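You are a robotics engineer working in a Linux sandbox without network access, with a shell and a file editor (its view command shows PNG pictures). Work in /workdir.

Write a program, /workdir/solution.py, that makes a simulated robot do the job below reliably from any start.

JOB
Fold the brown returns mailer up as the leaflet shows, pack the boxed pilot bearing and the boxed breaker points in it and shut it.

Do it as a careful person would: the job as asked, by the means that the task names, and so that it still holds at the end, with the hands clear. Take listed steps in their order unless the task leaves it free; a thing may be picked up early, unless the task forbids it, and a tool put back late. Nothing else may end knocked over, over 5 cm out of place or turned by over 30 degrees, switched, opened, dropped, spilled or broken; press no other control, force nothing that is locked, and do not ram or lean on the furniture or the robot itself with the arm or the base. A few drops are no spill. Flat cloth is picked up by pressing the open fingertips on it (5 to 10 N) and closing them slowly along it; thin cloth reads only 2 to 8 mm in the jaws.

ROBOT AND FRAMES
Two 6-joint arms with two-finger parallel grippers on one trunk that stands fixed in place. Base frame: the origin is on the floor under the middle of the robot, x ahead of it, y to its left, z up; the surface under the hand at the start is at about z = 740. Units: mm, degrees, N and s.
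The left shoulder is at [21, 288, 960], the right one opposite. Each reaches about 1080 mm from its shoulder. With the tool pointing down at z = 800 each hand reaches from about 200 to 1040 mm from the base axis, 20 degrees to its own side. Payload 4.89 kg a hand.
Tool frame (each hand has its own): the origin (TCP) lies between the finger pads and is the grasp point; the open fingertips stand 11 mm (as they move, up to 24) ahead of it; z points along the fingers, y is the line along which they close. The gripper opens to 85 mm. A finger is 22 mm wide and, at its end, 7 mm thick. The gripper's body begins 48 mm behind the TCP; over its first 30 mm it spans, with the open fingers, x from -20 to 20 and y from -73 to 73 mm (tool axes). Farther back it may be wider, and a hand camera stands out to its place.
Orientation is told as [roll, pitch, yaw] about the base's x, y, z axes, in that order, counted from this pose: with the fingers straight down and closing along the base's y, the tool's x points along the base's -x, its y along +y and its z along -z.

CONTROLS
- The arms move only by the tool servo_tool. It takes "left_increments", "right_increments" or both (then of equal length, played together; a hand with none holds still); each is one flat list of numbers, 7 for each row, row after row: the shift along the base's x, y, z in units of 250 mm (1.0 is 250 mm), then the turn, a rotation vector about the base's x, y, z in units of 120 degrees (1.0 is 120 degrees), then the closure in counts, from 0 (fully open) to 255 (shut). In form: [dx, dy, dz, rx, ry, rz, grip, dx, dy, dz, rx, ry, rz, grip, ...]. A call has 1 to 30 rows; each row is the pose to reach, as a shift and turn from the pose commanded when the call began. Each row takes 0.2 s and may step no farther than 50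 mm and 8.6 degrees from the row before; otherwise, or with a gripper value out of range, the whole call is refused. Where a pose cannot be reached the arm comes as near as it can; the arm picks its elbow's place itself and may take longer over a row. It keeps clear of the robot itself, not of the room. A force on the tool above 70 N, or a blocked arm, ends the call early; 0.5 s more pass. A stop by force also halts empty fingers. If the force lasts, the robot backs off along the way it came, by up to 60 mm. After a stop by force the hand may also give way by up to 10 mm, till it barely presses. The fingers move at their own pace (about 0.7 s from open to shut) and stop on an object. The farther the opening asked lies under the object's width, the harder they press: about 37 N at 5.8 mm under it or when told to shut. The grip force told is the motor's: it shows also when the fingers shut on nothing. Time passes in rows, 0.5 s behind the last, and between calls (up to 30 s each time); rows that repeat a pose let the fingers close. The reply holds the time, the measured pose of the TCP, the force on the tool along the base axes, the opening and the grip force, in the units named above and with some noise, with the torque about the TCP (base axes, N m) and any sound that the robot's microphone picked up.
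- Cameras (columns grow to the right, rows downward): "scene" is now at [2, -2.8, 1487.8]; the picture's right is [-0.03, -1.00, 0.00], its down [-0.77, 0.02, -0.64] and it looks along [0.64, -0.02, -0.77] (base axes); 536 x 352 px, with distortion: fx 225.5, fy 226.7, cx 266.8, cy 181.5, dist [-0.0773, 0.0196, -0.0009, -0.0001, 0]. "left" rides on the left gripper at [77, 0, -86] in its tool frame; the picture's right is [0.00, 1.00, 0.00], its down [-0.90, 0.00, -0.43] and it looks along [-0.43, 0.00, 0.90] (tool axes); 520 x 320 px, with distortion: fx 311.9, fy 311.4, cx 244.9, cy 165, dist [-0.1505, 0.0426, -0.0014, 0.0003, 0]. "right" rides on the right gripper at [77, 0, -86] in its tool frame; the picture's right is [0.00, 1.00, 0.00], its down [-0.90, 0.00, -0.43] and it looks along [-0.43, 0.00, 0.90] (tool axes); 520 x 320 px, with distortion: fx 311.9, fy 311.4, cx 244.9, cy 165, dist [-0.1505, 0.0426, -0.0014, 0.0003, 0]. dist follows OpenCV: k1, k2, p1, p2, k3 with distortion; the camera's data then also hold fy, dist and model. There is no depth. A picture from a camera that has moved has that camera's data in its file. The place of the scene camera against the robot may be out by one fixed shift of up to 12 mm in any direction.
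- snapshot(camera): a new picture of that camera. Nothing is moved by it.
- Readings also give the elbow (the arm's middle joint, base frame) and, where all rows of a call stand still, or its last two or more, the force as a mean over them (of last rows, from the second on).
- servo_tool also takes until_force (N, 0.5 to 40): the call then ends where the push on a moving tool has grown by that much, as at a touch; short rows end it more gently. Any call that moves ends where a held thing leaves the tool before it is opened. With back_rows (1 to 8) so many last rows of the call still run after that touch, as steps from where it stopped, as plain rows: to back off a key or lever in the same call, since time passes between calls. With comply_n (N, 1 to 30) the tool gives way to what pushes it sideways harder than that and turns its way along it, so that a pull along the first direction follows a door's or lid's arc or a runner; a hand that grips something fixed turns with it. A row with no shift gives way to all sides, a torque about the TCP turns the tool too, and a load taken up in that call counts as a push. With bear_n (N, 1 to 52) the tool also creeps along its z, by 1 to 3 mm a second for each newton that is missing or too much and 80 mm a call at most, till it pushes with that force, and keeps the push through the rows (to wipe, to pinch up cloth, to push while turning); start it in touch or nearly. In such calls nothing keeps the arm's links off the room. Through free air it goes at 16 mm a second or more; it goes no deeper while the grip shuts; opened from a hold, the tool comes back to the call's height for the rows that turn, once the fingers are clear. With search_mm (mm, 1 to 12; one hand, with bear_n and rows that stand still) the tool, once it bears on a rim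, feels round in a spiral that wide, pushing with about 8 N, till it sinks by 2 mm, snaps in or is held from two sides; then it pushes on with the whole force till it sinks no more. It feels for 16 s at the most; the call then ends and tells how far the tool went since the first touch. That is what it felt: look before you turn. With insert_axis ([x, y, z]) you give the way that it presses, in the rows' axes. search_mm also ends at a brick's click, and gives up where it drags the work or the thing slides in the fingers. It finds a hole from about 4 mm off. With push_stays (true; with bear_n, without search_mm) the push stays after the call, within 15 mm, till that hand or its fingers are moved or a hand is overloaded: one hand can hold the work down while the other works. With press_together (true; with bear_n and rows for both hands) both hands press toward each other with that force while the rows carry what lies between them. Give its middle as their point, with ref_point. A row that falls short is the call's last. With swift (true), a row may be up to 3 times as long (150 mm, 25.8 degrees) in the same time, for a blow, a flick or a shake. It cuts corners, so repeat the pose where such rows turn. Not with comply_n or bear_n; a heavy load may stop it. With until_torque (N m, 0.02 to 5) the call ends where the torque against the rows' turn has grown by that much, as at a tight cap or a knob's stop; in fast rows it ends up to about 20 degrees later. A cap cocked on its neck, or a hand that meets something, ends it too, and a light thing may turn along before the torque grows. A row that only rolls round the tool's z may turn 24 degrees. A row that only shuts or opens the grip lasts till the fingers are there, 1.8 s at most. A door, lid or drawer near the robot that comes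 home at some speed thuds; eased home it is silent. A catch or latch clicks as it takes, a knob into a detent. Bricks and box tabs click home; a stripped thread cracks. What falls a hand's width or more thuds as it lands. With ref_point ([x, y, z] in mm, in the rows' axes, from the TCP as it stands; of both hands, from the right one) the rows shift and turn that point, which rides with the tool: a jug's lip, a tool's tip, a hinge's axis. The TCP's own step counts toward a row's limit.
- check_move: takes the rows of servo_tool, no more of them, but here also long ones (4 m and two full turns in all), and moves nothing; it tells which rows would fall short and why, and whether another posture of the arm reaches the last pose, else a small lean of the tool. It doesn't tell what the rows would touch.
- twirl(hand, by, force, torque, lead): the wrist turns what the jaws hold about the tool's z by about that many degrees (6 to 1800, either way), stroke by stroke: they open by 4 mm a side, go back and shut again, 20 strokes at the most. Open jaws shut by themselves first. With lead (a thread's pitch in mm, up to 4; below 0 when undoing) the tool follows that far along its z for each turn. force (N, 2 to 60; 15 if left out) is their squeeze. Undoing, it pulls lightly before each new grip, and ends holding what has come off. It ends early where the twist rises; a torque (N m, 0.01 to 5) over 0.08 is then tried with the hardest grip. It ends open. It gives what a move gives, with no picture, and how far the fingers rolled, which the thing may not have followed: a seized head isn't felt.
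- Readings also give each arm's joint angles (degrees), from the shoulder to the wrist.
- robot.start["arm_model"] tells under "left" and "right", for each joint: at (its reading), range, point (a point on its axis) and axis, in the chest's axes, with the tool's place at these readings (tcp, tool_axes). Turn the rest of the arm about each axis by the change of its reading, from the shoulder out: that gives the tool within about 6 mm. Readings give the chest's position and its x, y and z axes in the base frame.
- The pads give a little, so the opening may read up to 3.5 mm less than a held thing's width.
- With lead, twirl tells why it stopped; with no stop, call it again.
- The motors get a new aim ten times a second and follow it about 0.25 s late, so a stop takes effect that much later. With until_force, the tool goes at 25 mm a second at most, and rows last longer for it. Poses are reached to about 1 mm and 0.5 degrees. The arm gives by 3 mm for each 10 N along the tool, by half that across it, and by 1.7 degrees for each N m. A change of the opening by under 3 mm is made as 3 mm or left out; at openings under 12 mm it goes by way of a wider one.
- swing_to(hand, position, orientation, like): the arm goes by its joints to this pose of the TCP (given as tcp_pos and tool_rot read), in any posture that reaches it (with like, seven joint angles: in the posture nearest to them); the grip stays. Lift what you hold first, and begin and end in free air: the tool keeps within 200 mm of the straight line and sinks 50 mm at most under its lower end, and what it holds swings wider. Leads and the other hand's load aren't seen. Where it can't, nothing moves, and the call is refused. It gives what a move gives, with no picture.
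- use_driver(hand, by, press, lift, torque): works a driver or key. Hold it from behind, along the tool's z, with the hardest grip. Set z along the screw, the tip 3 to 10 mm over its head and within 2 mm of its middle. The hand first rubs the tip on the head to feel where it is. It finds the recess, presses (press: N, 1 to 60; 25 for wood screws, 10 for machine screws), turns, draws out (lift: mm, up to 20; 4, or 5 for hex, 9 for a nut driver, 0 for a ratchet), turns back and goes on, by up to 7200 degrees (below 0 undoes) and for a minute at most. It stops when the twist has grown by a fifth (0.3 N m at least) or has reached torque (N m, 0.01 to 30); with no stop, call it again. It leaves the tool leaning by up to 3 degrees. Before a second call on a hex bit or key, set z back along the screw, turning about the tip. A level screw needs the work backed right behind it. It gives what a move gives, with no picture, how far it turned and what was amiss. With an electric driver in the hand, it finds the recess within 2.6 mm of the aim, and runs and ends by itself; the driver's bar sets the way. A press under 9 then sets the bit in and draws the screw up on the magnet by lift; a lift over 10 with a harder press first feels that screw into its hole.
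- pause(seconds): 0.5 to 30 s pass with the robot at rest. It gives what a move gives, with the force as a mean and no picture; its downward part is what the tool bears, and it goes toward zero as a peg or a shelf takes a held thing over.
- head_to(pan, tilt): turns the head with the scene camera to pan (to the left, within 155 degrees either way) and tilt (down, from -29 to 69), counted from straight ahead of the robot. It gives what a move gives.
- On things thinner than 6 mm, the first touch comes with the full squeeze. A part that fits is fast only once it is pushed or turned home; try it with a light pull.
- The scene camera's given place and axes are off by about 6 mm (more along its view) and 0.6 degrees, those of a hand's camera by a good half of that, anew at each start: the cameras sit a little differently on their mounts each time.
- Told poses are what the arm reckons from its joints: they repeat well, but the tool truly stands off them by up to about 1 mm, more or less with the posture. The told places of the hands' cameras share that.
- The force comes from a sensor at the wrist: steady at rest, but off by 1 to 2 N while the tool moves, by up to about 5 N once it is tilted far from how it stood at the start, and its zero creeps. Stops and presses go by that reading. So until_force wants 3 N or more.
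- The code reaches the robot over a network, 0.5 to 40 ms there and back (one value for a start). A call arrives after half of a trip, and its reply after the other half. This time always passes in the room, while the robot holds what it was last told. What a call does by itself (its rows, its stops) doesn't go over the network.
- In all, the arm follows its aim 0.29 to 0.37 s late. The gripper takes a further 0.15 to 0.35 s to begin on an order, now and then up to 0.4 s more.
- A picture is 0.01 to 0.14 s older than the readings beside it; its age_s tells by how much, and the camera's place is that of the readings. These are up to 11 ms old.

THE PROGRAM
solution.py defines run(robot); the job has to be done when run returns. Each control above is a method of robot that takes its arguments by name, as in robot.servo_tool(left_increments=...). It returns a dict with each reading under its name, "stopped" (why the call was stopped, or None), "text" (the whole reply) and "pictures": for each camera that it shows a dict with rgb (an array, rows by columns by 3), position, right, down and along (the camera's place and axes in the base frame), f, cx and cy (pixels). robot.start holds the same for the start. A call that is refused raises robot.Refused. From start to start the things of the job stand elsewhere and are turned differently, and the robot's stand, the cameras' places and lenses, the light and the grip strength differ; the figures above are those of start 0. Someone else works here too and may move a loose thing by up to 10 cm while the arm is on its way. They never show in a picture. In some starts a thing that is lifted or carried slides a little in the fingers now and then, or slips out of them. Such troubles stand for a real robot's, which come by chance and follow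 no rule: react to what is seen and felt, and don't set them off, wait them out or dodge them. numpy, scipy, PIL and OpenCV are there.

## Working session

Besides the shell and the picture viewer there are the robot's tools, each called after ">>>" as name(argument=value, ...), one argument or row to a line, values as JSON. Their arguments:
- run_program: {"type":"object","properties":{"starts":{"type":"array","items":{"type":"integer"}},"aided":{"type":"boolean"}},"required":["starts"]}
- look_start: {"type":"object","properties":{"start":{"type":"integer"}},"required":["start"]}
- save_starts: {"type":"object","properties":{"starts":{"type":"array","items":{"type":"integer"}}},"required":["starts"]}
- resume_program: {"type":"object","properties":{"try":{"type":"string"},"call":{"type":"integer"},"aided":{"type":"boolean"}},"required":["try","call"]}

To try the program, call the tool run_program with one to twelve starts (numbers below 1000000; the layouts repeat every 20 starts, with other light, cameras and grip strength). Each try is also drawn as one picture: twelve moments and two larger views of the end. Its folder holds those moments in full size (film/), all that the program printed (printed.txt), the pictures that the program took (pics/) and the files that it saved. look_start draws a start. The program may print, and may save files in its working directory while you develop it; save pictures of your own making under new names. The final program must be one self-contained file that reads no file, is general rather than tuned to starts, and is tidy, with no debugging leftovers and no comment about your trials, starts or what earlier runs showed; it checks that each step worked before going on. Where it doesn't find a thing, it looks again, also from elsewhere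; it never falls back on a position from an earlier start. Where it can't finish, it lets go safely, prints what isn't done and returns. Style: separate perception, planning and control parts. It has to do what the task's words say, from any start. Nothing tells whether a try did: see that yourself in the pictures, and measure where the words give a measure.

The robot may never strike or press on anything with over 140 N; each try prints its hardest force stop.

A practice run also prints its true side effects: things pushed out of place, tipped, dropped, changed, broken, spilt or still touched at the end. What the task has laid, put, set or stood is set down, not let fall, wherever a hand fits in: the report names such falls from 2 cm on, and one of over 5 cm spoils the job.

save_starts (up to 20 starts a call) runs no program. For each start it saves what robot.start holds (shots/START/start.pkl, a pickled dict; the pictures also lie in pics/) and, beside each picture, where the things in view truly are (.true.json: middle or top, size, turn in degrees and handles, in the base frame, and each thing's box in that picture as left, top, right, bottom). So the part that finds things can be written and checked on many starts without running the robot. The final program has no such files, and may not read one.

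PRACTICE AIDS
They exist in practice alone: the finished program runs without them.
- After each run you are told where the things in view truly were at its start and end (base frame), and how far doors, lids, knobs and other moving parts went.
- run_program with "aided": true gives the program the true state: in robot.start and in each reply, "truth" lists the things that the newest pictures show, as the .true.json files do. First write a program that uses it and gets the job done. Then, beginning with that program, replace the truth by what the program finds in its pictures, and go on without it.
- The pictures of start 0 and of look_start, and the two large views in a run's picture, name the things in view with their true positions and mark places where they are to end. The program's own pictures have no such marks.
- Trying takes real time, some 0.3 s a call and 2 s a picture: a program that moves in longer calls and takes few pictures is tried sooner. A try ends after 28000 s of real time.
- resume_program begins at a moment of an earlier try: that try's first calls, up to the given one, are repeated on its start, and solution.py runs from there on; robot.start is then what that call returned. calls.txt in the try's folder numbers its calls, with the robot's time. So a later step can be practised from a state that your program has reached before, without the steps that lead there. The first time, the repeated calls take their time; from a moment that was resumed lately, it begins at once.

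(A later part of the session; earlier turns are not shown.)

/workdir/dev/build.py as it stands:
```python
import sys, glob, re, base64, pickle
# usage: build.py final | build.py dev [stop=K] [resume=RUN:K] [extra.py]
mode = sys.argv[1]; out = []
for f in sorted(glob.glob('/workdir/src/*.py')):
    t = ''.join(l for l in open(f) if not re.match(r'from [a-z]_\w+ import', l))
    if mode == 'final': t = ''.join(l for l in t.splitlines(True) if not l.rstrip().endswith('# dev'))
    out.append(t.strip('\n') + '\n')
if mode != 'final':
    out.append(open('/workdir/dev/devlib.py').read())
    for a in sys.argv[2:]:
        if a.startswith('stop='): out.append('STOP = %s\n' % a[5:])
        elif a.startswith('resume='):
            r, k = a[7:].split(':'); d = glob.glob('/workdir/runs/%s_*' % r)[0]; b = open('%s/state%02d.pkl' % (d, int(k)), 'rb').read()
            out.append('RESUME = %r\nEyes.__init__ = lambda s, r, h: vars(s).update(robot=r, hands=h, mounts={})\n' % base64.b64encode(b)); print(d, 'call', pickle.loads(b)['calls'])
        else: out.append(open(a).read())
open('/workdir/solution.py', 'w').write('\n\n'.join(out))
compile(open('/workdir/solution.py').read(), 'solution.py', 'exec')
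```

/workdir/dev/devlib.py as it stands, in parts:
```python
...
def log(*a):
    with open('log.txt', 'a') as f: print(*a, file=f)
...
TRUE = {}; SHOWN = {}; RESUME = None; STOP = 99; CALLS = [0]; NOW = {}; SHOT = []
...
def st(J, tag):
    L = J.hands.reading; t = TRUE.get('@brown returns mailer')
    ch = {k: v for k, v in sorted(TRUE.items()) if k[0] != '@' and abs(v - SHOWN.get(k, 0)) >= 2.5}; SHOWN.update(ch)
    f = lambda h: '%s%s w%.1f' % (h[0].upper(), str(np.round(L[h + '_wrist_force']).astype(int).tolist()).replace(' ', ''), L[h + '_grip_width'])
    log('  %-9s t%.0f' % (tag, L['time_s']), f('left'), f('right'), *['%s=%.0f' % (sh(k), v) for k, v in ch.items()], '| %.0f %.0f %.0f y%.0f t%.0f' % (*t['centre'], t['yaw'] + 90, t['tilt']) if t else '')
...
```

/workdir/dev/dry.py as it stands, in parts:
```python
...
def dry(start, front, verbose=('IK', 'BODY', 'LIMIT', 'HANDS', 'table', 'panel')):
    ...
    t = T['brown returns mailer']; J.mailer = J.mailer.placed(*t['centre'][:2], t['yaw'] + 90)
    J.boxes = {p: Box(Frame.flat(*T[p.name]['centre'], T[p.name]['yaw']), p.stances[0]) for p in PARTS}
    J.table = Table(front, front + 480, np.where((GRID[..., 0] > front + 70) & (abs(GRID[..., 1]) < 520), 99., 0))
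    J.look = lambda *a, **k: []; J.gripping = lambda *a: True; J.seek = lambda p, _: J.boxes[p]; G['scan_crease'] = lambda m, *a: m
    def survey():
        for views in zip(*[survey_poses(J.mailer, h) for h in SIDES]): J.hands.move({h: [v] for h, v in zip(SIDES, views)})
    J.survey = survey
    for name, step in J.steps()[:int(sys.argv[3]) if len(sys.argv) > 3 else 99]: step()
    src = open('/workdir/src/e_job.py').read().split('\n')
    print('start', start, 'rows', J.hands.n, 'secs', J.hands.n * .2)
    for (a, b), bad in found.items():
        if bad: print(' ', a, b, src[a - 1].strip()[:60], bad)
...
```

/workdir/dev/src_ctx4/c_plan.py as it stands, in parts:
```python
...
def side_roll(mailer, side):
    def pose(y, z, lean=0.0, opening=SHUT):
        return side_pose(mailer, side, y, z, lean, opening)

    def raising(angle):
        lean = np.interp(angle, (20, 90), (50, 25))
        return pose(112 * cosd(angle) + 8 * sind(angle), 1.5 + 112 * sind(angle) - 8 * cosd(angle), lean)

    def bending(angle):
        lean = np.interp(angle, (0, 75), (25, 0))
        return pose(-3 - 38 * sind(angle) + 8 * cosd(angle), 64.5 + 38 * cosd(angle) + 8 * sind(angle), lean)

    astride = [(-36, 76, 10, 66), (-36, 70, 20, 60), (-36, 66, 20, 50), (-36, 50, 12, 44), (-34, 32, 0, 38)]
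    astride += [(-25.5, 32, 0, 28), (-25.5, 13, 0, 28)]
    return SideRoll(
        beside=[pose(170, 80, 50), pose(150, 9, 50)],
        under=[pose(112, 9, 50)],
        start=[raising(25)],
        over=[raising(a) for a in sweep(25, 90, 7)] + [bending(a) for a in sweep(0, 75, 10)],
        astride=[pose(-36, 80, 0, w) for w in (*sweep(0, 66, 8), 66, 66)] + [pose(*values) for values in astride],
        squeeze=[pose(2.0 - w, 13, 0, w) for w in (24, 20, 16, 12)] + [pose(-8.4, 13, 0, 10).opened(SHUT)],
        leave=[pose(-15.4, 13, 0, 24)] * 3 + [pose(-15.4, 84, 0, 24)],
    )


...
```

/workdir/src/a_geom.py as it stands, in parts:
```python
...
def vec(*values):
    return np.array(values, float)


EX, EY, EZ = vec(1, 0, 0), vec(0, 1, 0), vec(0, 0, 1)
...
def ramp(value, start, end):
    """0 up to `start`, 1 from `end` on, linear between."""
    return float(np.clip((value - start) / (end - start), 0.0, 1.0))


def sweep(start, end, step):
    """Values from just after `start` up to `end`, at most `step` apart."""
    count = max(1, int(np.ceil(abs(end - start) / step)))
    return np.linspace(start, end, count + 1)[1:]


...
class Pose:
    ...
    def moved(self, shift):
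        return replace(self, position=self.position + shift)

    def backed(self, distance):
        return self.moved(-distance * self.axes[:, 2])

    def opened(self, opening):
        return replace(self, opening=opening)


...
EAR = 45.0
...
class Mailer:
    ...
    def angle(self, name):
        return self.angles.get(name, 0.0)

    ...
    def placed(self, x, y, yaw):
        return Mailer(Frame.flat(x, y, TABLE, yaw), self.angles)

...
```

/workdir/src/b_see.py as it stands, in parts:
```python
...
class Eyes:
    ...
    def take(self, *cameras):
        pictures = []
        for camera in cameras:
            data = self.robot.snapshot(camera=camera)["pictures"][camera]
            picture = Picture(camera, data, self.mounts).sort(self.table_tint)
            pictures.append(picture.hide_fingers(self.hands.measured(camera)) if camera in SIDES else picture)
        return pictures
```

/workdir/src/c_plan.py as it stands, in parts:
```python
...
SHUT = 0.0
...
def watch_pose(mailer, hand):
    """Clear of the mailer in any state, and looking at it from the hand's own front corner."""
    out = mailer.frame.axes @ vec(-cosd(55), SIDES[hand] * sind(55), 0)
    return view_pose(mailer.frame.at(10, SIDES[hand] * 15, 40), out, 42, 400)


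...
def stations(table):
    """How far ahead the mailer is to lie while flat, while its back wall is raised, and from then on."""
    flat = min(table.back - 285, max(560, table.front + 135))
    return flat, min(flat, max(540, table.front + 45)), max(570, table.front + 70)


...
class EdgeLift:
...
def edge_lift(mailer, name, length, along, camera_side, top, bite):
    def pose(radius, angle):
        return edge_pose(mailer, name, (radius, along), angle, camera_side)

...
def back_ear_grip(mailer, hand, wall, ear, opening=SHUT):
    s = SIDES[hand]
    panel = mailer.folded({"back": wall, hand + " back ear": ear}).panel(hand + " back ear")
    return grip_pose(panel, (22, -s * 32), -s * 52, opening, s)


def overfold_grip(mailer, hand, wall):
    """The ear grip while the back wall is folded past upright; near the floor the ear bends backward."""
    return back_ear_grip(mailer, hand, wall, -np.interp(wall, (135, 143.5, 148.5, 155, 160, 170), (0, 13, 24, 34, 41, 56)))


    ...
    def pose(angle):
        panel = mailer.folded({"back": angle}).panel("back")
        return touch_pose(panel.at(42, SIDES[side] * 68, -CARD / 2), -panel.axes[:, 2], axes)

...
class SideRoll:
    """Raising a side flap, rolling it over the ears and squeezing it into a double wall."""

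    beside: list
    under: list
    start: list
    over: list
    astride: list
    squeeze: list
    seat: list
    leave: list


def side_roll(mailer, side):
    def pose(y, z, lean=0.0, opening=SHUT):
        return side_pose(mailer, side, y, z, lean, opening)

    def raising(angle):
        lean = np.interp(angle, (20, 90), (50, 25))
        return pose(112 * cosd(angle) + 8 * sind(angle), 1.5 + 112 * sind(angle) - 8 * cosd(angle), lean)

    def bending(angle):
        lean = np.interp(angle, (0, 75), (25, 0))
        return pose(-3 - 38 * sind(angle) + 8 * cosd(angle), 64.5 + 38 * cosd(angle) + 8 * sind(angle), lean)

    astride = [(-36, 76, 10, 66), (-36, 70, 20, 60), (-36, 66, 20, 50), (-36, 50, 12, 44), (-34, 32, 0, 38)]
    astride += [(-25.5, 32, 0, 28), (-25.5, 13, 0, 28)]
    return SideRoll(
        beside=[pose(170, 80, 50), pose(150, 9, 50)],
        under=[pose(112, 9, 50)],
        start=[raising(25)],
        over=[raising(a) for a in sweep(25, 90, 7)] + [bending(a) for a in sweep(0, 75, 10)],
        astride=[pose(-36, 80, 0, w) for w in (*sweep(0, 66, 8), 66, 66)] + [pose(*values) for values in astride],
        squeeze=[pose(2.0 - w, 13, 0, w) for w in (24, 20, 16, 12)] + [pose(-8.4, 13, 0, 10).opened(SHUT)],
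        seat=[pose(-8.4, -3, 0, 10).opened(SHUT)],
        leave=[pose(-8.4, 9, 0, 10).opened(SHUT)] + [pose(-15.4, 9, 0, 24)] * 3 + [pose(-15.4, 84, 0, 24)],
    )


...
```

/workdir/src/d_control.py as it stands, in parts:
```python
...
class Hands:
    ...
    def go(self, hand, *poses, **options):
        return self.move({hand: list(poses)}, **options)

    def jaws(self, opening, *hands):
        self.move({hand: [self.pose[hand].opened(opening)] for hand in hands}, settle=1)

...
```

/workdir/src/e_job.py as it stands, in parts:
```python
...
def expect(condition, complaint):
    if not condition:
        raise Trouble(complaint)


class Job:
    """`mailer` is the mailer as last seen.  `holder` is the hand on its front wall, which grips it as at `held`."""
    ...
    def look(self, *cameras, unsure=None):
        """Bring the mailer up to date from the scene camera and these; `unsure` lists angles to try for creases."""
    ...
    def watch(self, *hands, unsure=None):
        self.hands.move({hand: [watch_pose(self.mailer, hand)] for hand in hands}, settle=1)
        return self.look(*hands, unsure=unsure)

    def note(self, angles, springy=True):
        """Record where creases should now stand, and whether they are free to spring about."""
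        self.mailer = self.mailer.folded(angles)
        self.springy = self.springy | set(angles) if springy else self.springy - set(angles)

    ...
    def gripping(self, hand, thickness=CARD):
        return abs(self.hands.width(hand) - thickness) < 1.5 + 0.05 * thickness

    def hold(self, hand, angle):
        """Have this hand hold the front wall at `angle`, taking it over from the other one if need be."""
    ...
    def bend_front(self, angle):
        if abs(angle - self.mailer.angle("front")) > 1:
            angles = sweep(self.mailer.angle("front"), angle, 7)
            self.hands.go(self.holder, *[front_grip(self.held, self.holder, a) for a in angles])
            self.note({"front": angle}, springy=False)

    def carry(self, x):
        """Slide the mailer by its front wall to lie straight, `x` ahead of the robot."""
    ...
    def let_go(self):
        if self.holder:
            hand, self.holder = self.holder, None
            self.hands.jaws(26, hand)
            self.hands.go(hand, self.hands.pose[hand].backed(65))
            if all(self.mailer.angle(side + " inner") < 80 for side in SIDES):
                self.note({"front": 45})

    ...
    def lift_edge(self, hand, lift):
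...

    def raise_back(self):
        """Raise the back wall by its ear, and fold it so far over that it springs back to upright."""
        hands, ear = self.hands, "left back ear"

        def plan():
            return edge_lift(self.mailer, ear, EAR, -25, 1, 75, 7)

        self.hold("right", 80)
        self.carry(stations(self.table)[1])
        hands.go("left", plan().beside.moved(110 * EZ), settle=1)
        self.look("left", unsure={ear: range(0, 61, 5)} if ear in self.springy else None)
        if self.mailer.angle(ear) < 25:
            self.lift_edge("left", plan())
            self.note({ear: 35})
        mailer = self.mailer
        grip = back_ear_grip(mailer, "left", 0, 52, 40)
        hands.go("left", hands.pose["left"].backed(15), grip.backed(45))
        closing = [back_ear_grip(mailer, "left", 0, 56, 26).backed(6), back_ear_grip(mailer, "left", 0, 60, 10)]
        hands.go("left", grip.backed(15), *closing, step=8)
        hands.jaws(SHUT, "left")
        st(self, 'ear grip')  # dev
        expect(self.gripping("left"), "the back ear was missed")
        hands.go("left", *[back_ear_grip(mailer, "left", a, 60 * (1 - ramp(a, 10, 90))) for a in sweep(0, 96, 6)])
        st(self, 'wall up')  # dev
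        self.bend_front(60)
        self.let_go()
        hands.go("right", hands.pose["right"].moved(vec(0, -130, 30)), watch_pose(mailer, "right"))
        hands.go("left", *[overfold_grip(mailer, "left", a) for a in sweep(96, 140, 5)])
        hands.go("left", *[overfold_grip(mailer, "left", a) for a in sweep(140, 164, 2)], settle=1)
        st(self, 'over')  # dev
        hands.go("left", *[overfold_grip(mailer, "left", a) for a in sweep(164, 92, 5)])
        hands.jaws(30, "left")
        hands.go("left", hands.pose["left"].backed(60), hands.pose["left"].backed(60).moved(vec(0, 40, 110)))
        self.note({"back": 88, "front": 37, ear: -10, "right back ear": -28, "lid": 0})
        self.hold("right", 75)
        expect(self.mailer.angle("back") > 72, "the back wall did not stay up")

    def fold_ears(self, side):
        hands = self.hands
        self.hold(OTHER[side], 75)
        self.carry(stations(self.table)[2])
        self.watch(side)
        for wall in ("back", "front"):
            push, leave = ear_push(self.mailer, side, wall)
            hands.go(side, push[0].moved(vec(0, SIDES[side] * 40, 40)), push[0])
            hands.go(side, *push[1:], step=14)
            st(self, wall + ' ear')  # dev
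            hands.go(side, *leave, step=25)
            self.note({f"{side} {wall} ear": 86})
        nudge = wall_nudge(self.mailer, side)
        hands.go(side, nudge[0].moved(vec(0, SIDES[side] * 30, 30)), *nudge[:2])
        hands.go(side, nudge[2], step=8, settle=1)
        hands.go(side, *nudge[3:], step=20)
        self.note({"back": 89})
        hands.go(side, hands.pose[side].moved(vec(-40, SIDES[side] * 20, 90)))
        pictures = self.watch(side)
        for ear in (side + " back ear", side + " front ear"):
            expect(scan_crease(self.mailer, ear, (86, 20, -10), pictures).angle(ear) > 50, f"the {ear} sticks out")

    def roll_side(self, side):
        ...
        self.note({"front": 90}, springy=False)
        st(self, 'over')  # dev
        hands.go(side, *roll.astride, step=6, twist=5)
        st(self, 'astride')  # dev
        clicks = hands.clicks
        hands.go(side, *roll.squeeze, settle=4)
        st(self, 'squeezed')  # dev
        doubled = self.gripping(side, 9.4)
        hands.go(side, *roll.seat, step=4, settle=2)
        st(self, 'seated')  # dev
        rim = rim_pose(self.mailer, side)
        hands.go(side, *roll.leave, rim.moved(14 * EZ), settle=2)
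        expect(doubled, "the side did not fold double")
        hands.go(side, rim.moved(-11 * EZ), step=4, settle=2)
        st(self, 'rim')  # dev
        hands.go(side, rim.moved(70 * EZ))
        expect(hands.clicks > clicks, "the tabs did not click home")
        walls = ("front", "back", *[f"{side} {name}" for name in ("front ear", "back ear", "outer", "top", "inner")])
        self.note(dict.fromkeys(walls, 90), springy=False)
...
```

```bash
cd /workdir && for r in 033 034 035 036; do echo "--- $r"; cut -c1-200 runs/${r}_*/log.txt | tail -32; done; cat dev/e5.py dev/e4.py
```

```text
--- 033
z24            t=125 l F[0, 0, 2] w28.1 r F[-1, -4, 14] w3.2 back=86 front=90 Lbe=89 Lfe=89 Linner=56 Louter=89 Ltop=98 Rbe=-28 | ([519, -50, 741], 0.0, 0) 
z18            t=127 l F[0, 0, 2] w28.1 r F[0, -1, 13] w3.2 back=86 front=90 Lbe=89 Lfe=89 Linner=59 Louter=89 Ltop=98 Rbe=-28 | ([519, -50, 741], 0.0, 0) 
z13            t=128 l F[0, 0, 2] w28.1 r F[-1, -2, 14] w3.2 back=86 front=90 Lbe=89 Lfe=89 Linner=62 Louter=89 Ltop=98 Rbe=-28 | ([519, -50, 741], 0.0, 0) 
w22            t=130 l F[0, -2, 3] w22.9 r F[0, -1, 12] w3.2 back=86 front=90 Lbe=89 Lfe=89 Linner=79 Louter=89 Ltop=87 Rbe=-28 | ([520, -50, 741], 0.0, 0) 
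     5.2
  !! stopped in row 4 (left hand): the held thing left the tool; the commanded pose is now the measured one [] []
w18            t=133 l F[0, 0, 0] w18.4 r F[-2, 0, 8] w2.9 back=86 front=90 Lbe=89 Lfe=90 Linner=106 Louter=90 Ltop=70 Rbe=-28 | ([521, -50, 742], 0.0, 0) 
     0.1
w14            t=134 l F[0, 0, 0] w14.4 r F[0, 0, 6] w2.9 back=86 front=90 Lbe=89 Lfe=90 Linner=106 Louter=90 Ltop=70 Rbe=-28 | ([521, -50, 742], 0.0, 0) 
     0.1
w11            t=136 l F[0, 0, 0] w10.8 r F[0, 0, 6] w2.9 back=86 front=90 Lbe=90 Lfe=90 Linner=109 Louter=90 Ltop=70 Rbe=-28 | ([521, -50, 741], 0.0, 0) 
     3.9
w8             t=138 l F[1, 0, 0] w9.2 r F[0, -1, 6] w2.9 back=86 front=90 Lbe=90 Lfe=90 Linner=109 Louter=90 Ltop=71 Rbe=-28 | ([521, -50, 741], 0.0, 0) 
     13.0
w3             t=144 l F[1, 0, 0] w9.2 r F[0, -1, 6] w3.2 back=86 front=90 Lbe=90 Lfe=90 Linner=109 Louter=90 Ltop=71 Rbe=-28 | ([521, -50, 741], 0.0, 0) 
     11.9
open           t=146 l F[1, 0, 0] w30.4 r F[0, -2, 7] w2.9 back=86 front=90 Lbe=89 Lfe=90 Linner=103 Louter=90 Ltop=76 Rbe=-28 | ([521, -50, 742], 0.0, 0) 
up             t=148 l F[0, 0, 0] w30.4 r F[0, 1, 5] w3.2 back=86 front=89 Lbe=89 Lfe=90 Linner=102 Louter=90 Ltop=77 | ([521, -50, 741], 0.0, 0) 
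--- 034
  ** t=129.2 [] {"left joints allow a turn about the tool's z of": [200.0, -140.0]}
  ** t=130.7 [] {"left joints allow a turn about the tool's z of": [200.0, -140.0]}
above          t=131 l F[0, 3, 3] w8.8 r F[-1, -1, 14] w3.2 back=86 front=90 Lfe=88 Linner=40 Louter=42 Ltop=63 Rbe=-28 Rtop=1 | ([520, -49, 741], 0.0, 0) 
  ** t=132.6 [] {"left joints allow a turn about the tool's z of": [200.0, -140.0]}
z68            t=133 l F[0, 4, 4] w9.2 r F[0, 0, 14] w3.2 back=86 front=90 Lfe=88 Linner=39 Louter=35 Ltop=78 Rbe=-28 Rtop=1 | ([520, -49, 741], 0.0, 0) 
    tips [ 0.1 82.7 69.1] [ 0.1 91.9 69.3] err [0.1 1.9 1.5] 1.1
  ** t=133.9 [] {"left joints allow a turn about the tool's z of": [200.0, -140.0]}
z66            t=134 l F[0, 4, 4] w9.2 r F[0, 0, 13] w3.2 back=86 front=90 Lfe=88 Linner=39 Louter=34 Ltop=80 Rbe=-28 Rtop=1 | ([520, -49, 741], 0.0, 0) 
    tips [ 0.4 82.6 67.1] [ 0.4 91.8 67.3] err [0.4 1.9 1.5] 1.0
  ** t=135.2 [] {"left joints allow a turn about the tool's z of": [200.0, -140.0]}
z64            t=135 l F[0, 5, 4] w9.2 r F[-1, -1, 14] w3.2 back=86 front=90 Lfe=88 Linner=39 Louter=32 Ltop=82 Rbe=-28 Rtop=1 | ([520, -49, 741], 0.0, 0) 
    tips [ 0.3 83.3 65.5] [ 0.3 92.5 65.7] err [0.3 2.5 1.9] 1.1
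  ** t=136.5 [] {"left joints allow a turn about the tool's z of": [200.0, -140.0]}
z62            t=136 l F[-1, 3, 5] w8.5 r F[0, 1, 13] w3.2 back=86 front=90 Lfe=88 Linner=40 Louter=32 Ltop=84 Rbe=-28 Rtop=1 | ([520, -49, 741], 0.0, 0) 
    tips [ 0.2 82.9 63.7] [ 0.2 91.4 63.8] err [0.2 1.9 2. ] 0.9
  ** t=137.8 [] {"left joints allow a turn about the tool's z of": [200.0, -140.0]}
z60            t=138 l F[-2, 4, 8] w7.9 r F[-1, 0, 14] w3.2 back=86 front=90 Lfe=88 Linner=40 Louter=31 Ltop=84 Rbe=-28 Rtop=1 | ([520, -49, 741], 0.0, 0) 
    tips [ 0.3 83.1 63.6] [ 0.3 91.  63.7] err [0.3 1.8 3.9] 0.9
  ** t=139.1 [] {"left joints allow a turn about the tool's z of": [200.0, -140.0]}
z58            t=139 l F[-3, 4, 12] w7.9 r F[0, -2, 14] w3.2 back=86 front=90 Lfe=88 Linner=40 Louter=32 Ltop=84 Rbe=-28 Rtop=1 | ([520, -49, 741], 0.0, 0) 
    tips [ 0.3 83.  63.4] [ 0.3 90.9 63.5] err [0.3 1.7 5.7] 0.9
  ** t=140.4 [] {"left joints allow a turn about the tool's z of": [200.0, -140.0]}
z55            t=140 l F[-4, 5, 20] w8.5 r F[0, -1, 13] w3.2 back=87 front=90 Lfe=88 Linner=41 Louter=32 Ltop=83 Rbe=-28 Rtop=1 | ([520, -49, 741], 0.0, 0) 
    tips [ 0.4 82.4 63.2] [ 0.4 90.9 63.3] err [0.4 1.4 8.5] 0.9
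  ** t=141.8 [] {"left joints allow a turn about the tool's z of": [200.0, -140.0]}
z52            t=142 l F[-6, 3, 27] w4.9 r F[-1, -2, 13] w3.2 back=87 front=90 Lfe=88 Linner=50 Louter=33 Ltop=75 Rbe=-28 Rtop=1 | ([520, -49, 741], 0.0, 0) 
    tips [ 0.4 82.2 64.1] [ 0.4 87.1 64.1] err [ 0.4 -0.4 12.3] 0.3
  !! stopped in row 4 (left hand): the held thing left the tool; the commanded pose is now the measured one [] []
  ** t=143.3 [] {"left joints allow a turn about the tool's z of": [200.0, -140.0], 'stopped in row 4 (left hand)': 'the held thing left the tool; the commanded pose is now the measured one'}
  ** t=144.2 [] {"left joints allow a turn about the tool's z of": [200.0, -140.0], "right joints allow a turn about the tool's z of": [250.0, -90.0]}
up             t=144 l F[0, 0, 0] w0.0 r F[-2, -1, 9] w2.9 back=86 front=90 Lfe=88 Linner=45 Louter=39 Ltop=56 Rbe=-28 Rtop=1 | ([521, -49, 742], 0.0, 0) 
  ** t=145.7 [] {"left joints allow a turn about the tool's z of": [200.0, -150.0]}
--- 035
right_tcp_pos: [468.2, -93.0, 801.6]
right_tool_rot: [0.1, -25.0, 89.9]
right_wrist_force: [-1.2, -3.4, 14.2]
right_mean force: [-0.98, -2.43, 14.23]
right_torque: [0.6, -0.06, 0.04]
right_grip_width: 3.2
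right_grip_force: 31.6
right_joint angles: [12.1, 21.8, 0.0, 129.3, 156.6, 65.6, -76.6]
right_elbow: [213.1, -379.9, 1355.0]
left joints allow a turn about the tool's z of: [200.0, -140.0]
chest position: [-0.3, 0.1, 960.0]
chest axes: [[1.0, 0.0, 0.0003], [0.0, 1.0, 0.0], [-0.0003, 0.0, 1.0]]
head pan, tilt: [-1.8, 50.4]
above          t=132 l F[0, 0, 0] w0.0 r F[-1, -3, 14] w3.2 back=86 front=90 Lfe=90 Linner=100 Louter=90 Ltop=79 Rbe=-28 Rtop=1 | ([520, -50, 741], 0.0, 0) 
z68            t=134 l F[0, 0, 0] w0.0 r F[-1, -3, 15] w3.2 back=86 front=90 Lfe=90 Linner=100 Louter=90 Ltop=80 Rbe=-28 Rtop=1 | ([520, -50, 741], 0.0, 0) 
    tips [-0.1 86.2 68.3] [-0.1 86.2 68.3] err [-0.1  1.2  0.3] 0.2
z66            t=135 l F[0, 0, 0] w0.0 r F[-1, -1, 15] w3.2 back=86 front=90 Lfe=90 Linner=99 Louter=90 Ltop=80 Rbe=-28 Rtop=1 | ([520, -50, 741], 0.0, 0) 
    tips [-0.1 86.  66.6] [-0.1 86.  66.6] err [-0.1  1.   0.6] 0.2
  ** t=136.3 ['heard: click'] {'heard': 'click'}
z64            t=136 l F[-1, 1, 4] w0.0 r F[0, -1, 13] w2.9 back=88 front=90 Lfe=90 Linner=98 Louter=90 Ltop=81 Rbe=-28 Rtop=1 | ([520, -50, 741], 0.0, 0) ['heard: click']
    tips [-0.1 85.9 66.3] [-0.1 85.9 66.3] err [-0.1  0.9  2.3] 0.2
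z62            t=138 l F[-1, 0, 8] w0.0 r F[0, -2, 14] w2.9 back=88 front=90 Lfe=90 Linner=95 Louter=90 Ltop=84 Rbe=-28 Rtop=1 | ([520, -50, 741], 0.0, 0) 
    tips [ 0.  85.5 65.8] [ 0.  85.5 65.8] err [0.  0.6 3.8] 0.1
z60            t=139 l F[-3, 0, 12] w0.0 r F[0, 0, 13] w2.9 back=88 front=90 Lfe=90 Linner=90 Louter=90 Ltop=89 Rbe=-28 Rtop=1 | ([520, -50, 741], 0.0, 0) 
    tips [ 0.  85.1 65.4] [ 0.  85.1 65.4] err [0.  0.2 5.4] 0.1
z58            t=140 l F[-3, 0, 16] w0.0 r F[1, 0, 12] w2.9 back=89 front=90 Lfe=90 Linner=88 Louter=90 Ltop=91 Rbe=-28 Rtop=1 | ([520, -50, 741], 0.0, 0) 
    tips [ 0.1 85.3 65.2] [ 0.1 85.3 65.2] err [0.1 0.4 7.2] 0.1
z55            t=142 l F[-4, 1, 21] w0.0 r F[0, -3, 14] w3.2 back=89 front=90 Lfe=90 Linner=85 Louter=90 Ltop=94 Rbe=-28 Rtop=1 | ([520, -50, 741], 0.0, 0) 
    tips [ 0.1 85.1 64.9] [ 0.1 85.1 64.9] err [0.1 0.2 9.9] 0.1
z52            t=143 l F[-6, 2, 29] w0.0 r F[0, -2, 12] w2.9 back=89 front=90 Lfe=90 Linner=85 Louter=90 Ltop=94 Rbe=-28 Rtop=1 | ([520, -50, 741], 0.0, 0) 
    tips [ 0.3 84.8 64.7] [ 0.3 84.8 64.7] err [ 0.2 -0.1 12.7] 0.2
up             t=144 l F[0, 0, 0] w0.0 r F[-1, -2, 16] w2.9 back=89 front=90 Lfe=89 Linner=85 Louter=90 Ltop=94 Rbe=-28 Rtop=1 | ([520, -50, 741], 0.0, 0) 
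--- 036
both           t=151 l F[1, 1, 0] w2.9 r F[-2, -2, 19] w2.9 back=89 front=90 Lfe=90 Linner=85 Louter=90 Ltop=94 Rbe=-28 Rtop=1 | ([520, -50, 742], 0.0, 0) 
handed         t=154 l F[0, 1, 0] w2.9 r F[0, -1, 0] w23.9 back=89 front=90 Lfe=89 Linner=85 Louter=90 Ltop=94 Rbe=-28 Rtop=1 | ([521, -50, 742], 0.0, 0) 
  !! None [] ["right hand out of reach, approached as far as the arm can: row 15 (row 15: the arm would meet the robot's body; short by 6.0 mm and 0.0 degrees)"]
front pushed   t=162 l F[-2, 9, 2] w3.2 r F[3, -11, -2] w0.0 back=88 front=90 Lfe=89 Linner=85 Louter=90 Ltop=94 lid=-4 Rbe=-28 Rfe=172 Rtop=1 Rwing=28 | ([521, -45, 742], 2.0, 1) 
front left     t=165 l F[-1, 0, 2] w2.9 r F[0, -1, 0] w0.0 back=88 front=90 Lfe=89 Linner=85 Louter=90 Ltop=94 lid=-1 Rbe=-28 Rfe=88 Rtop=1 Rwing=9 | ([520, -49, 742], 0.0, 0) 
back pushed    t=172 l F[3, 6, 1] w3.6 r F[-2, -8, 2] w0.0 back=88 front=89 Lfe=89 Linner=85 Louter=90 Ltop=94 lid=-1 Rbe=144 Rfe=88 Rtop=1 Rwing=11 | ([524, -44, 742], 3.0, 0) 
back left      t=174 l F[1, 0, 2] w2.9 r F[0, -1, 0] w0.0 back=88 front=90 Lfe=89 Linner=85 Louter=90 Ltop=94 lid=-1 Rbe=73 Rfe=88 Rtop=1 Rwing=10 | ([520, -49, 742], 0.0, 0) 
raised         t=176 l F[-1, 0, 2] w2.9 r F[0, -2, 0] w0.0 back=88 front=90 Lfe=89 Linner=85 Louter=90 Ltop=94 lid=-1 Rbe=73 Rfe=88 Rtop=1 | ([520, -48, 752], 0.0, 7) 
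under          t=177 l F[0, 0, 1] w2.9 r F[0, -1, 0] w0.0 back=88 front=90 Lfe=89 Linner=85 Louter=90 Ltop=94 lid=-1 Rbe=73 Rfe=88 Rtop=1 | ([520, -48, 752], 0.0, 7) 
down           t=179 l F[0, 2, 2] w2.9 r F[0, -1, -1] w0.0 back=88 front=90 Lfe=89 Linner=85 Louter=90 Ltop=94 lid=-1 Rbe=73 Rfe=88 Rinner=10 Router=18 Rtop=11 Rwing=10 | ([521, -49, 742], 0.0, 0) 
over           t=183 l F[0, 1, 2] w2.9 r F[-1, -2, 2] w0.0 back=88 front=90 Lfe=89 Linner=85 Louter=90 Ltop=94 Rbe=90 Rfe=90 Rinner=13 Router=90 Rtop=54 Rwing=8 | ([521, -49, 742], 0.0, 0) 
astride        t=189 l F[0, -2, 0] w2.9 r F[0, 5, 7] w28.4 back=89 front=90 Lfe=89 Linner=85 Louter=90 Ltop=94 lid=-2 Rbe=89 Rfe=89 Rinner=63 Router=89 Rtop=98 Rwing=7 | ([521, -50, 741], 0.0, 0) 
squeezed       t=196 l F[0, -5, 0] w3.2 r F[-1, 7, 9] w9.2 back=88 front=89 Lfe=89 Linner=85 Louter=90 Ltop=94 lid=-2 Rbe=90 Rfe=90 Rinner=109 Router=90 Rtop=71 Rwing=5 | ([521, -51, 741], 0.0, 0) 
above          t=200 l F[-1, 1, 0] w2.9 r F[0, 0, 0] w0.0 back=88 front=90 Lfe=89 Linner=85 Louter=90 Ltop=94 lid=-2 Rbe=90 Rfe=90 Rinner=104 Router=90 Rtop=75 Rwing=6 | ([521, -50, 742], 0.0, 0) 
  ** t=202.4 ['heard: click'] {'heard': 'click'}
pressed        t=202 l F[1, 0, 0] w2.9 r F[-5, -1, 18] w0.0 back=89 front=90 Lfe=89 Linner=85 Louter=90 Ltop=94 lid=-2 Rbe=90 Rfe=90 Rinner=99 Router=90 Rtop=81 Rwing=6 | ([521, -50, 742], 0.0, 0) ['h
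done           t=204 l F[0, 0, 1] w2.9 r F[-1, 0, 0] w0.0 back=89 front=90 Lfe=89 Linner=85 Louter=90 Ltop=94 lid=-2 Rfe=90 Rinner=99 Router=90 Rtop=81 Rwing=6 | ([521, -50, 742], 0.0, 0) 
def run(robot):
    H = resumed(robot, left=28); m = Mailer(Frame.flat(520, -51, 740, 0), {'front': 90, 'back': 88})
    S = lambda *a: side_pose(m, 'left', *a)
    H.move({'right': [front_grip(m, 'right', 90)], 'left': [S(2.5 - 28, 32, 0, 28)]})
    H.go('left', S(2.5 - 28, 13, 0, 28), step=6, settle=1); st(H, 'z13')
    H.go('left', *[S(2.5 - w, 13, 0, w) for w in (24, 20, 16, 12)], S(-7.5, 13, 0, 10).opened(0), settle=4); st(H, 'shut'); log(H.reading['text'])
    H.go('left', S(-15, 13, 0, 24), S(-15, 90, 0, 24)); H.go('left', S(-3.4, 80, 0, 0), settle=3); st(H, 'above')
    for z in (68, 66, 64, 62, 60, 58, 55, 52):
        H.go('left', S(-3.4, z, 0, 0), step=3, settle=2); st(H, 'z%d' % z); tip(H, 'left', m)
    H.go('left', S(-3.4, 90, 0, 0), settle=3); st(H, 'up')
    H.go('left', S(-30, 130, 0, 80), settle=3); snap(H, 'left')
def run(robot):
    H = resumed(robot); m = Mailer(Frame.flat(519, -51, 740, 0), {'front': 75, 'back': 88})
    g = front_grip(m, 'right', 55, 54)
    H.move({'left': [H.pose['left'].moved(vec(0, 60, 80))], 'right': [g.backed(35).moved(30 * EZ), g.backed(35)]})
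    H.go('right', g, step=15); H.jaws(SHUT, 'right'); H.go('right', *[front_grip(m, 'right', a) for a in sweep(55, 75, 7)]); st(H, 'grip')
    for wall in ('back', 'front'):
        push, leave = ear_push(m, 'left', wall)
        H.go('left', push[0].moved(vec(0, 40, 40)), push[0]); H.go('left', *push[1:11], step=15); st(H, wall + ' half')
        H.go('left', *push[11:], step=12); st(H, wall + ' pushed')
        H.go('left', *leave, step=25); st(H, wall + ' left')
    N = wall_nudge(m, 'left'); H.go('left', N[0].moved(vec(0, 30, 30)), *N[:2]); H.go('left', N[2], step=8, settle=1); st(H, 'nudge'); H.go('left', *N[3:], step=20); st(H, 'nudged')
    edge = m.frame.at(0, -HALF_WIDTH, 0); Q = turn(m.frame.axes[:, 0], 10)
    up = Mailer(Frame(edge + Q @ (m.frame.origin - edge), Q @ m.frame.axes))
    S = lambda *a: side_pose(m, 'left', *a)
    H.move({'right': [front_grip(up, 'right', 60)], 'left': [S(170, 80, 50), S(150, 9, 50)]}, step=30); st(H, 'raised')
    H.go('left', S(112, 9, 50), step=15); st(H, 'under')
    arc = lambda a: S(112 * cosd(a) + 8 * sind(a), 1.5 + 112 * sind(a) - 8 * cosd(a), np.interp(a, (20, 90), (50, 25)))
    H.move({'right': [front_grip(m, 'right', 80)], 'left': [arc(25)]}, step=10); st(H, 'down')
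    H.move({'right': [front_grip(m, 'right', 90)], 'left': [arc(a) for a in sweep(25, 90, 7)]}); st(H, 'arc90')
    def over(a, r=38): return S(-3 - r * sind(a) + 8 * cosd(a), 64.5 + r * cosd(a) + 8 * sind(a), np.interp(a, (0, 75), (25, 0)))
    H.go('left', *[over(a) for a in sweep(0, 75, 10)]); st(H, 'over')
    H.go('left', *[S(-36, 80, 0, w) for w in sweep(0, 66, 8)], settle=2); st(H, 'opened')
    H.go('left', S(-36, 76, 10, 66), S(-36, 70, 20, 60), S(-36, 66, 20, 50), step=4, twist=4, settle=1); st(H, 'tilt')
    H.go('left', S(-36, 50, 12, 44), step=4); st(H, 'd50')
    H.go('left', S(-34, 32, 0, 38), step=4); st(H, 'd30')
    for w in (28, 20, 14, 10, 4):
        H.go('left', S(2.5 - max(w, 10), 32, 0, max(w, 10)).opened(w), settle=2); st(H, 'w%d' % w)
    H.go('left', S(-18, 32, 0, 30), settle=3); st(H, 'open'); snap(H, 'left')
```

```bash
cd /workdir && python3 - <<'E'
p='src/c_plan.py'; t=open(p).read()
t=t.replace('''    seat: list
''','')
t=t.replace('''        seat=[pose(-8.4, -3, 0, 10).opened(SHUT)],
        leave=[pose(-8.4, 9, 0, 10).opened(SHUT)] + [pose(-15.4, 9, 0, 24)] * 3''','''        leave=[pose(-15.4, 13, 0, 24)] * 3''')
open(p,'w').write(t)
p='src/e_job.py'; t=open(p).read()
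t=t.replace('''        hands.go(side, *roll.seat, step=4, settle=2)
        st(self, 'seated')  # dev
''','')
old=t[t.index('        hands.go("left", *[overfold_grip(mailer, "left", a) for a in sweep(96, 140, 5)])'):t.index('        self.hold("right", 75)\n        expect(self.mailer.angle("back") > 72')]
new='''        self.overfold(mailer)
'''
t=t.replace(old,new)
t=t.replace('''    def fold_ears(self, side):''','''    def overfold(self, mailer):
        hands, ear = self.hands, "left back ear"
        hands.go("left", *[overfold_grip(mailer, "left", a) for a in sweep(96, 140, 5)])
        hands.go("left", *[overfold_grip(mailer, "left", a) for a in sweep(140, 164, 2)], settle=1)
        st(self, 'over')  # dev
        hands.go("left", *[overfold_grip(mailer, "left", a) for a in sweep(164, 92, 5)])
        hands.jaws(30, "left")
        hands.go("left", hands.pose["left"].backed(60), hands.pose["left"].backed(60).moved(vec(0, 40, 110)))
        self.note({"back": 88, "front": 37, ear: -10, "right back ear": -28, "lid": 0})

    def fold_ears(self, side):''')
open(p,'w').write(t)
E
cat dev/e2.py | tail -14; grep -n "" runs/028_*/log.txt | tail -22 | cut -c1-190
cat > dev/x2.py <<'E'
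def exp(self, mailer):
    hands = self.hands
    for top in (166, 169, 172, 176):
        hands.go("left", *[overfold_grip(mailer, "left", a) for a in sweep(96, 140, 5)])
        hands.go("left", *[overfold_grip(mailer, "left", a) for a in sweep(140, top, 2)], settle=2); st(self, 'over%d' % top); log('     ', TRUE['back'], TRUE['left back ear'], TRUE['right back ear'], hands.reading['left_torque'])
        if top == 169: self.eyes.take('right', 'scene')
        hands.go("left", *[overfold_grip(mailer, "left", a) for a in sweep(top, 96, 5)])
        hands.jaws(36, "left"); hands.go("left", hands.pose["left"], settle=3); st(self, 'free'); log('     ', TRUE['back'])
        t = TRUE['@brown returns mailer']; mailer = mailer.placed(*t['centre'][:2], t['yaw'] + 90)
        hands.go("left", overfold_grip(mailer, "left", 92).opened(36)); hands.jaws(SHUT, "left")
    raise SystemExit
Job.overfold = exp
E
python3 dev/build.py dev resume=042:3 stop=4 dev/x2.py
```

```text
    g = back_ear_grip(m, 'left', 0, 52, 40)
    H.go('left', H.pose['left'].backed(15), g.backed(45)); st(H, 'pre')
    H.go('left', g.backed(15), back_ear_grip(m, 'left', 0, 56, 26).backed(6), back_ear_grip(m, 'left', 0, 60, 10), step=8); H.jaws(SHUT, 'left'); st(H, 'grip')
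    if H.width('left') < 1: return
    H.go('left', *[back_ear_grip(m, 'left', a, 60 * (1 - ramp(a, 10, 90))) for a in sweep(0, 96, 6)]); st(H, 'wall up')
    H.go('right', front_grip(m, 'right', 60)); H.go('right', H.pose['right'].opened(30), H.pose['right'].opened(30).backed(60), Pose(vec(480, -380, 930), H.pose['right'].axes, 30)); st(H, 'let go')
    nat = lambda a: -np.interp(a, (135, 143.5, 148.5, 155, 160, 170), (0, 13, 24, 34, 41, 56))
    H.go('left', *[back_ear_grip(m, 'left', a, nat(a)) for a in sweep(96, 140, 5)], settle=1); st(H, 'over')
    for a in (146, 150, 154, 158, 162, 166):
        H.go('left', *[back_ear_grip(m, 'left', b, nat(b)) for b in (a - 2, a)], settle=1); st(H, 'over %d' % a); log('    ', H.torque('left'))
        if np.linalg.norm(H.force('left')) > 22: break
    snap(H)
    H.go('left', *[back_ear_grip(m, 'left', b, nat(b)) for b in sweep(a, 92, 5)]); st(H, 'back')
    H.jaws(30, 'left'); H.go('left', H.pose['left'].backed(60)); st(H, 'free')
12:bite           t=30 l F[5, 10, 0] w61.9 r F[-2, -6, 12] w2.9 front=79 | ([522, -53, 741], -1.0, 0) 
13:lifted         t=34 l F[1, 2, 3] w61.9 r F[-3, -9, 13] w2.9 front=79 Lbe=73 | ([522, -53, 741], -1.0, 0) 
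14:released       t=36 l F[0, 0, 0] w60.8 r F[-1, -3, 10] w2.9 front=79 Lbe=35 | ([522, -52, 741], -1.0, 0) 
15:pre            t=38 l F[-1, -1, -1] w39.6 r F[-2, -4, 13] w2.9 front=79 Lbe=35 | ([522, -52, 741], 0.0, 0) 
16:grip           t=42 l F[0, -3, 2] w2.9 r F[0, -2, 9] w3.2 front=79 Lbe=60 | ([522, -51, 741], 0.0, 0) 
17:wall up        t=46 l F[2, 2, 1] w3.2 r F[-1, -2, 11] w3.2 back=94 front=81 | ([521, -51, 743], 0.0, 2) 
18:let go         t=50 l F[0, 0, 1] w3.2 r F[0, 0, 1] w30.1 back=94 front=46 Lbe=-1 | ([522, -53, 743], 1.0, 1) 
19:over           t=53 l F[0, 1, 3] w3.2 r F[0, 0, 1] w30.1 back=138 front=45 Lbe=-8 Rbe=-4 | ([520, -51, 743], 1.0, 1) 
20:over 146       t=55 l F[1, 1, 6] w3.2 r F[0, 0, 1] w30.1 back=143 front=45 Lbe=-18 Rbe=-12 | ([519, -52, 743], 1.0, 1) 
21:     [-0.24  0.17  0.08]
22:over 150       t=56 l F[1, 2, 8] w3.2 r F[0, 0, 1] w30.1 back=147 front=45 Lbe=-26 Rbe=-22 | ([519, -52, 743], 1.0, 2) 
23:     [-0.24  0.4  -0.01]
24:over 154       t=57 l F[2, 2, 12] w3.6 r F[0, -1, 1] w30.1 back=150 front=45 Lbe=-32 Rbe=-29 | ([519, -51, 744], 1.0, 2) 
25:     [-0.35  0.61 -0.03]
26:over 158       t=58 l F[4, 3, 13] w3.6 r F[0, 0, 1] w30.1 back=152 front=45 Lbe=-41 Louter=4 Rbe=-38 | ([518, -51, 750], 1.0, 5) 
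27:     [-0.3   0.6  -0.03]
28:over 162       t=60 l F[5, 1, 15] w3.6 r F[0, 0, 1] w30.1 back=155 front=42 Lbe=-48 Louter=5 Rbe=-50 | ([516, -52, 750], 0.0, 5) 
29:     [-0.21  0.71  0.  ]
30:over 166       t=61 l F[5, 0, 16] w3.6 r F[0, 0, 1] w30.1 back=157 front=28 Lbe=-56 Lfe=4 Louter=7 Rbe=-60 | ([516, -52, 753], 0.0, 6) 
31:     [-0.12  0.72  0.02]
32:back           t=66 l F[-1, 0, 0] w2.9 r F[0, 0, 1] w30.1 back=91 front=35 Lfe=1 Linner=1 Louter=3 Ltop=2 Rbe=-28 | ([518, -53, 756], -1.0, 6) 
33:free           t=69 l F[-1, 0, 0] w30.1 r F[0, 0, 1] w30.1 back=91 front=35 Lbe=-10 Lfe=1 Linner=1 Ltop=1 | ([518, -51, 742], 0.0, 0) 
/workdir/runs/042_start0 call 82
```

>>> resume_program(
  try="042_start0",
  call=82,
  aided=true,
)

```text
start 0: the program ran to its end; ended at 223 s after 47 calls; force stops 2, the hardest at 70 N; side effects: return box left back ear is still touched; picture: runs/047_start0/film.png
truly, at the start (base frame, mm): brown returns mailer middle [596.0, -83.0, 741.0], turned -93.0 degrees; boxed pilot bearing middle [669.0, 228.0, 749.0], turned -128.0 degrees; brown returns mailer inside top [600.0, -83.0, 743.0], turned -93.0 degrees; boxed breaker points middle [590.0, -372.0, 749.0], turned -87.0 degrees; brown returns mailer left inner wall middle [606.0, 106.0, 741.0], turned to -0.0 degrees (shut 90.0, open 0.0); brown returns mailer left wall top middle [604.0, 72.0, 741.0], turned to -0.0 degrees (shut 90.0, open 0.0); brown returns mailer left front ear middle [520.0, 29.0, 741.0], turned to -0.0 degrees (shut 90.0, open 0.0); brown returns mailer left outer wall middle [602.0, 37.0, 741.0], turned to -0.0 degrees (shut 90.0, open 0.0); brown returns mailer right inner wall middle [586.0, -271.0, 741.0], turned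 to -0.0 degrees (shut 90.0, open 0.0); brown returns mailer right wall top middle [587.0, -237.0, 741.0], turned to -0.0 degrees (shut 90.0, open 0.0); brown returns mailer left back ear middle [683.0, 20.0, 741.0], turned to 0.0 degrees (shut 90.0, open 0.0); brown returns mailer right outer wall middle [589.0, -202.0, 741.0], turned to -0.0 degrees (shut 90.0, open 0.0); brown returns mailer front wall middle [513.0, -78.0, 741.0], turned to 0.0 degrees (shut 90.0, open 0.0); brown returns mailer right back ear middle [671.0, -194.0, 741.0], turned to 0.0 degrees (shut 90.0, open 0.0); brown returns mailer right front ear middle [508.0, -186.0, 741.0], turned to -0.0 degrees (shut 90.0, open 0.0); brown returns mailer left lid wing middle [765.0, 9.0, 741.0], turned to 0.0 degrees (shut 90.0, open 0.0)
truly, at the end (base frame, mm): brown returns mailer middle [604.0, -15.0, 742.0], turned -52.0 degrees; boxed pilot bearing middle [680.0, 305.0, 749.0], turned -129.0 degrees; brown returns mailer inside top [607.0, -12.0, 744.0], turned -52.0 degrees; boxed breaker points middle [590.0, -435.0, 749.0], turned -88.0 degrees; brown returns mailer left back ear middle [586.0, 106.0, 772.0], turned to -22.9 degrees (shut 90.0, open 0.0); brown returns mailer left lid wing middle [579.0, 93.0, 854.0], turned to 5.6 degrees (shut 90.0, open 0.0); brown returns mailer left outer wall middle [531.0, 80.0, 743.0], turned to 2.8 degrees (shut 90.0, open 0.0); brown returns mailer left wall top middle [509.0, 108.0, 744.0], turned to 0.6 degrees (shut 90.0, open 0.0); brown returns mailer left inner wall middle [489.0, 135.0, 747.0], turned to 0.9 degrees (shut 90.0, open 0.0); brown returns mailer back wall middle [644.0, 16.0, 774.0], turned to 91.4 degrees (shut 90.0, open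 0.0); brown returns mailer lid middle [642.0, 16.0, 855.0], turned to 0.1 degrees (shut 90.0, open 0.0); brown returns mailer left front ear middle [476.0, 23.0, 755.0], turned to 2.8 degrees (shut 90.0, open 0.0); brown returns mailer tuck flap middle [640.0, 15.0, 933.0], turned to 0.0 degrees (shut 90.0, open 0.0); brown returns mailer front wall middle [541.0, -63.0, 755.0], turned to 25.5 degrees (shut 90.0, open 0.0); brown returns mailer right back ear middle [718.0, -57.0, 774.0], turned to -37.0 degrees (shut 90.0, open 0.0); brown returns mailer right lid wing middle [703.0, -64.0, 856.0], turned to 0.1 degrees (shut 90.0, open 0.0)
truly, parts that move: brown returns mailer left inner wall turns from 90 (shut) to 0 (open) degrees: -0 at the start, -0.1 to 1.2 on the way, 0.9 at the end; brown returns mailer left wall top turns from 90 (shut) to 0 (open) degrees: -0 at the start, -0.2 to 10 on the way, 0.6 at the end; brown returns mailer left front ear turns from 90 (shut) to 0 (open) degrees: -0 at the start, -0 to 16.1 on the way, 2.8 at the end; brown returns mailer left outer wall turns from 90 (shut) to 0 (open) degrees: -0 at the start, -0 to 18.2 on the way, 2.8 at the end; brown returns mailer right inner wall turns from 90 (shut) to 0 (open) degrees: -0 at the start, -0.1 to -0 on the way, -0.1 at the end; brown returns mailer right wall top turns from 90 (shut) to 0 (open) degrees: -0 at the start, -0.1 to -0 on the way, -0.1 at the end; brown returns mailer left back ear turns from 90 (shut) to 0 (open) degrees: 0 at the start, -73.1 to 75.1 on the way, -22.9 at the end; brown returns mailer right outer wall turns from 90 (shut) to 0 (open) degrees: -0 at the start, -0.1 to 0.4 on the way, 0 at the end
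```

```bash
cd /workdir && cat runs/047*/log.txt | cut -c1-220; ls runs/047*/pics
```

```text
== 3 raise the back wall (call 82)
      share 0.86 [(179, 45), (110, 1)]
  seen1 t0 542 -0 y-0.2 err +0.2 +0.9 -0.2
  bite      t125 L[4,11,2] w60.8 R[-4,-8,8] w3.2 front=80 | 541 -4 741 y-1 t0
  lifted    t129 L[1,2,2] w60.5 R[-2,-5,6] w3.2 Lbe=75 | 542 -3 741 y-1 t0
  ear grip  t137 L[0,0,-1] w2.9 R[-1,-1,8] w2.9 Lbe=60 | 542 -1 741 y0 t0
  wall up   t141 L[-1,0,3] w3.2 R[0,-2,6] w3.2 back=95 Lbe=-0 | 543 -1 741 y0 t0
  over166   t154 L[3,-2,16] w4.0 R[0,0,1] w85.1 back=156 front=39 Lbe=-53 Louter=4 Rbe=-51 | 534 0 748 y-3 t4
      155.6 -52.7 -50.8 [-0.1, 0.83, 0.12]
  free      t163 L[-1,0,0] w36.0 R[0,0,1] w85.1 back=85 Lbe=-5 Louter=0 Rbe=-24 | 544 -3 742 y0 t0
      85.4
  over169   t172 L[4,-2,14] w3.6 R[0,0,1] w85.1 back=158 Lbe=-59 Louter=5 Rbe=-62 | 535 -3 750 y-2 t5
      158.0 -59.3 -62.5 [-0.02, 0.7, 0.07]
  free      t181 L[-1,0,0] w36.0 R[0,0,1] w85.1 back=91 Lbe=-12 Louter=0 Rbe=-30 | 549 -5 741 y4 t0
      90.7
  over172   t191 L[1,2,16] w3.2 R[0,0,1] w85.1 back=160 front=15 Lbe=-67 Lfe=9 Louter=12 Rbe=-69 | 537 -5 758 y2 t11
      160.0 -66.6 -68.9 [-0.09, 0.41, -0.04]
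  free      t200 L[-1,0,0] w36.0 R[0,0,1] w85.1 back=93 front=31 Lbe=-16 Lfe=1 Louter=0 Lwing=4 Rbe=-33 | 556 -9 741 y9 t0
      92.6
  over176   t211 L[5,3,19] w3.2 R[1,0,1] w85.1 back=162 front=10 Lbe=-73 Lfe=16 Louter=18 Rbe=-74 | 546 -8 769 y7 t18
      161.6 -73.1 -74.5 [-0.28, 0.39, -0.06]
  free      t220 L[0,0,0] w36.0 R[1,0,1] w85.1 back=94 front=25 Lbe=-18 Lfe=3 Louter=4 Rbe=-37 | 565 -11 741 y15 t0
      93.8
109_scene.json
109_scene.png
110_left.json
110_left.png
139_right.json
139_right.png
140_scene.json
140_scene.png
```

```bash
cd /workdir && python3 - <<'E'
p='src/e_job.py'; t=open(p).read()
old=t[t.index('    def raise_back(self):'):t.index('    def fold_ears(self, side):')]
new='''    def raise_back(self):
        """Raise the back wall by its ear, and fold it so far over that it springs back to upright."""
        hands, ear = self.hands, "left back ear"
        if "back" in self.springy:
            self.let_go()
            self.watch("left", "right", unsure={"back": range(0, 100, 5)})
        if self.mailer.angle("back") < 30:
            self.lift_back()
        else:
            grip = back_ear_grip(self.mailer, "left", self.mailer.angle("back"), self.mailer.angle(ear), 30)
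            hands.go("left", grip.backed(60).moved(vec(0, 40, 60)), grip.backed(50))
            hands.go("left", grip, step=12)
            hands.jaws(SHUT, "left")
            expect(self.gripping("left"), "the back ear was missed")
        mailer = self.mailer
        hands.go("left", *[overfold_grip(mailer, "left", a) for a in sweep(mailer.angle("back"), 140, 5)])
        hands.go("left", *[overfold_grip(mailer, "left", a) for a in sweep(140, 170, 2)], settle=2)
        st(self, 'over')  # dev
        hands.go("left", *[overfold_grip(mailer, "left", a) for a in sweep(170, 94, 5)])
        hands.jaws(30, "left")
        hands.go("left", hands.pose["left"].backed(60), hands.pose["left"].backed(60).moved(vec(0, 40, 110)))
        self.note({"back": 90, "front": 35, ear: -12, "right back ear": -30, "lid": 0})
        self.watch("left", "right")
        expect(self.mailer.angle("back") > 87, "the back wall leans backward")

    def lift_back(self):
        """Lift the left back ear off the table, grip it and raise the back wall by it."""
        hands, ear = self.hands, "left back ear"

        def plan():
            return edge_lift(self.mailer, ear, EAR, -25, 1, 75, 7)

        self.hold("right", 80)
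        self.carry(stations(self.table)[1])
        hands.go("left", plan().beside.moved(110 * EZ), settle=1)
        self.look("left", unsure={ear: range(0, 61, 5)} if ear in self.springy else None)
        if self.mailer.angle(ear) < 25:
            self.lift_edge("left", plan())
            self.note({ear: 35})
        mailer = self.mailer
        closing = [back_ear_grip(mailer, "left", 0, angle, opening) for angle, opening in ((52, 40), (56, 26), (60, 10))]
        hands.go("left", hands.pose["left"].backed(15), closing[0].backed(45))
        hands.go("left", closing[0].backed(15), closing[1].backed(6), closing[2], step=8)
        hands.jaws(SHUT, "left")
        st(self, 'ear grip')  # dev
        expect(self.gripping("left"), "the back ear was missed")
        hands.go("left", *[back_ear_grip(mailer, "left", a, 60 * (1 - ramp(a, 10, 90))) for a in sweep(0, 96, 6)])
        st(self, 'wall up')  # dev
        self.note({"back": 96, ear: 0})
        self.bend_front(60)
        self.let_go()
        hands.go("right", hands.pose["right"].moved(vec(0, -130, 30)), watch_pose(mailer, "right"))
        expect(self.gripping("left"), "the back ear slipped out")

'''
t=t.replace(old,new)
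open(p,'w').write(t)
E
python3 dev/build.py dev resume=042:3
```

```text
/workdir/runs/042_start0 call 82
```

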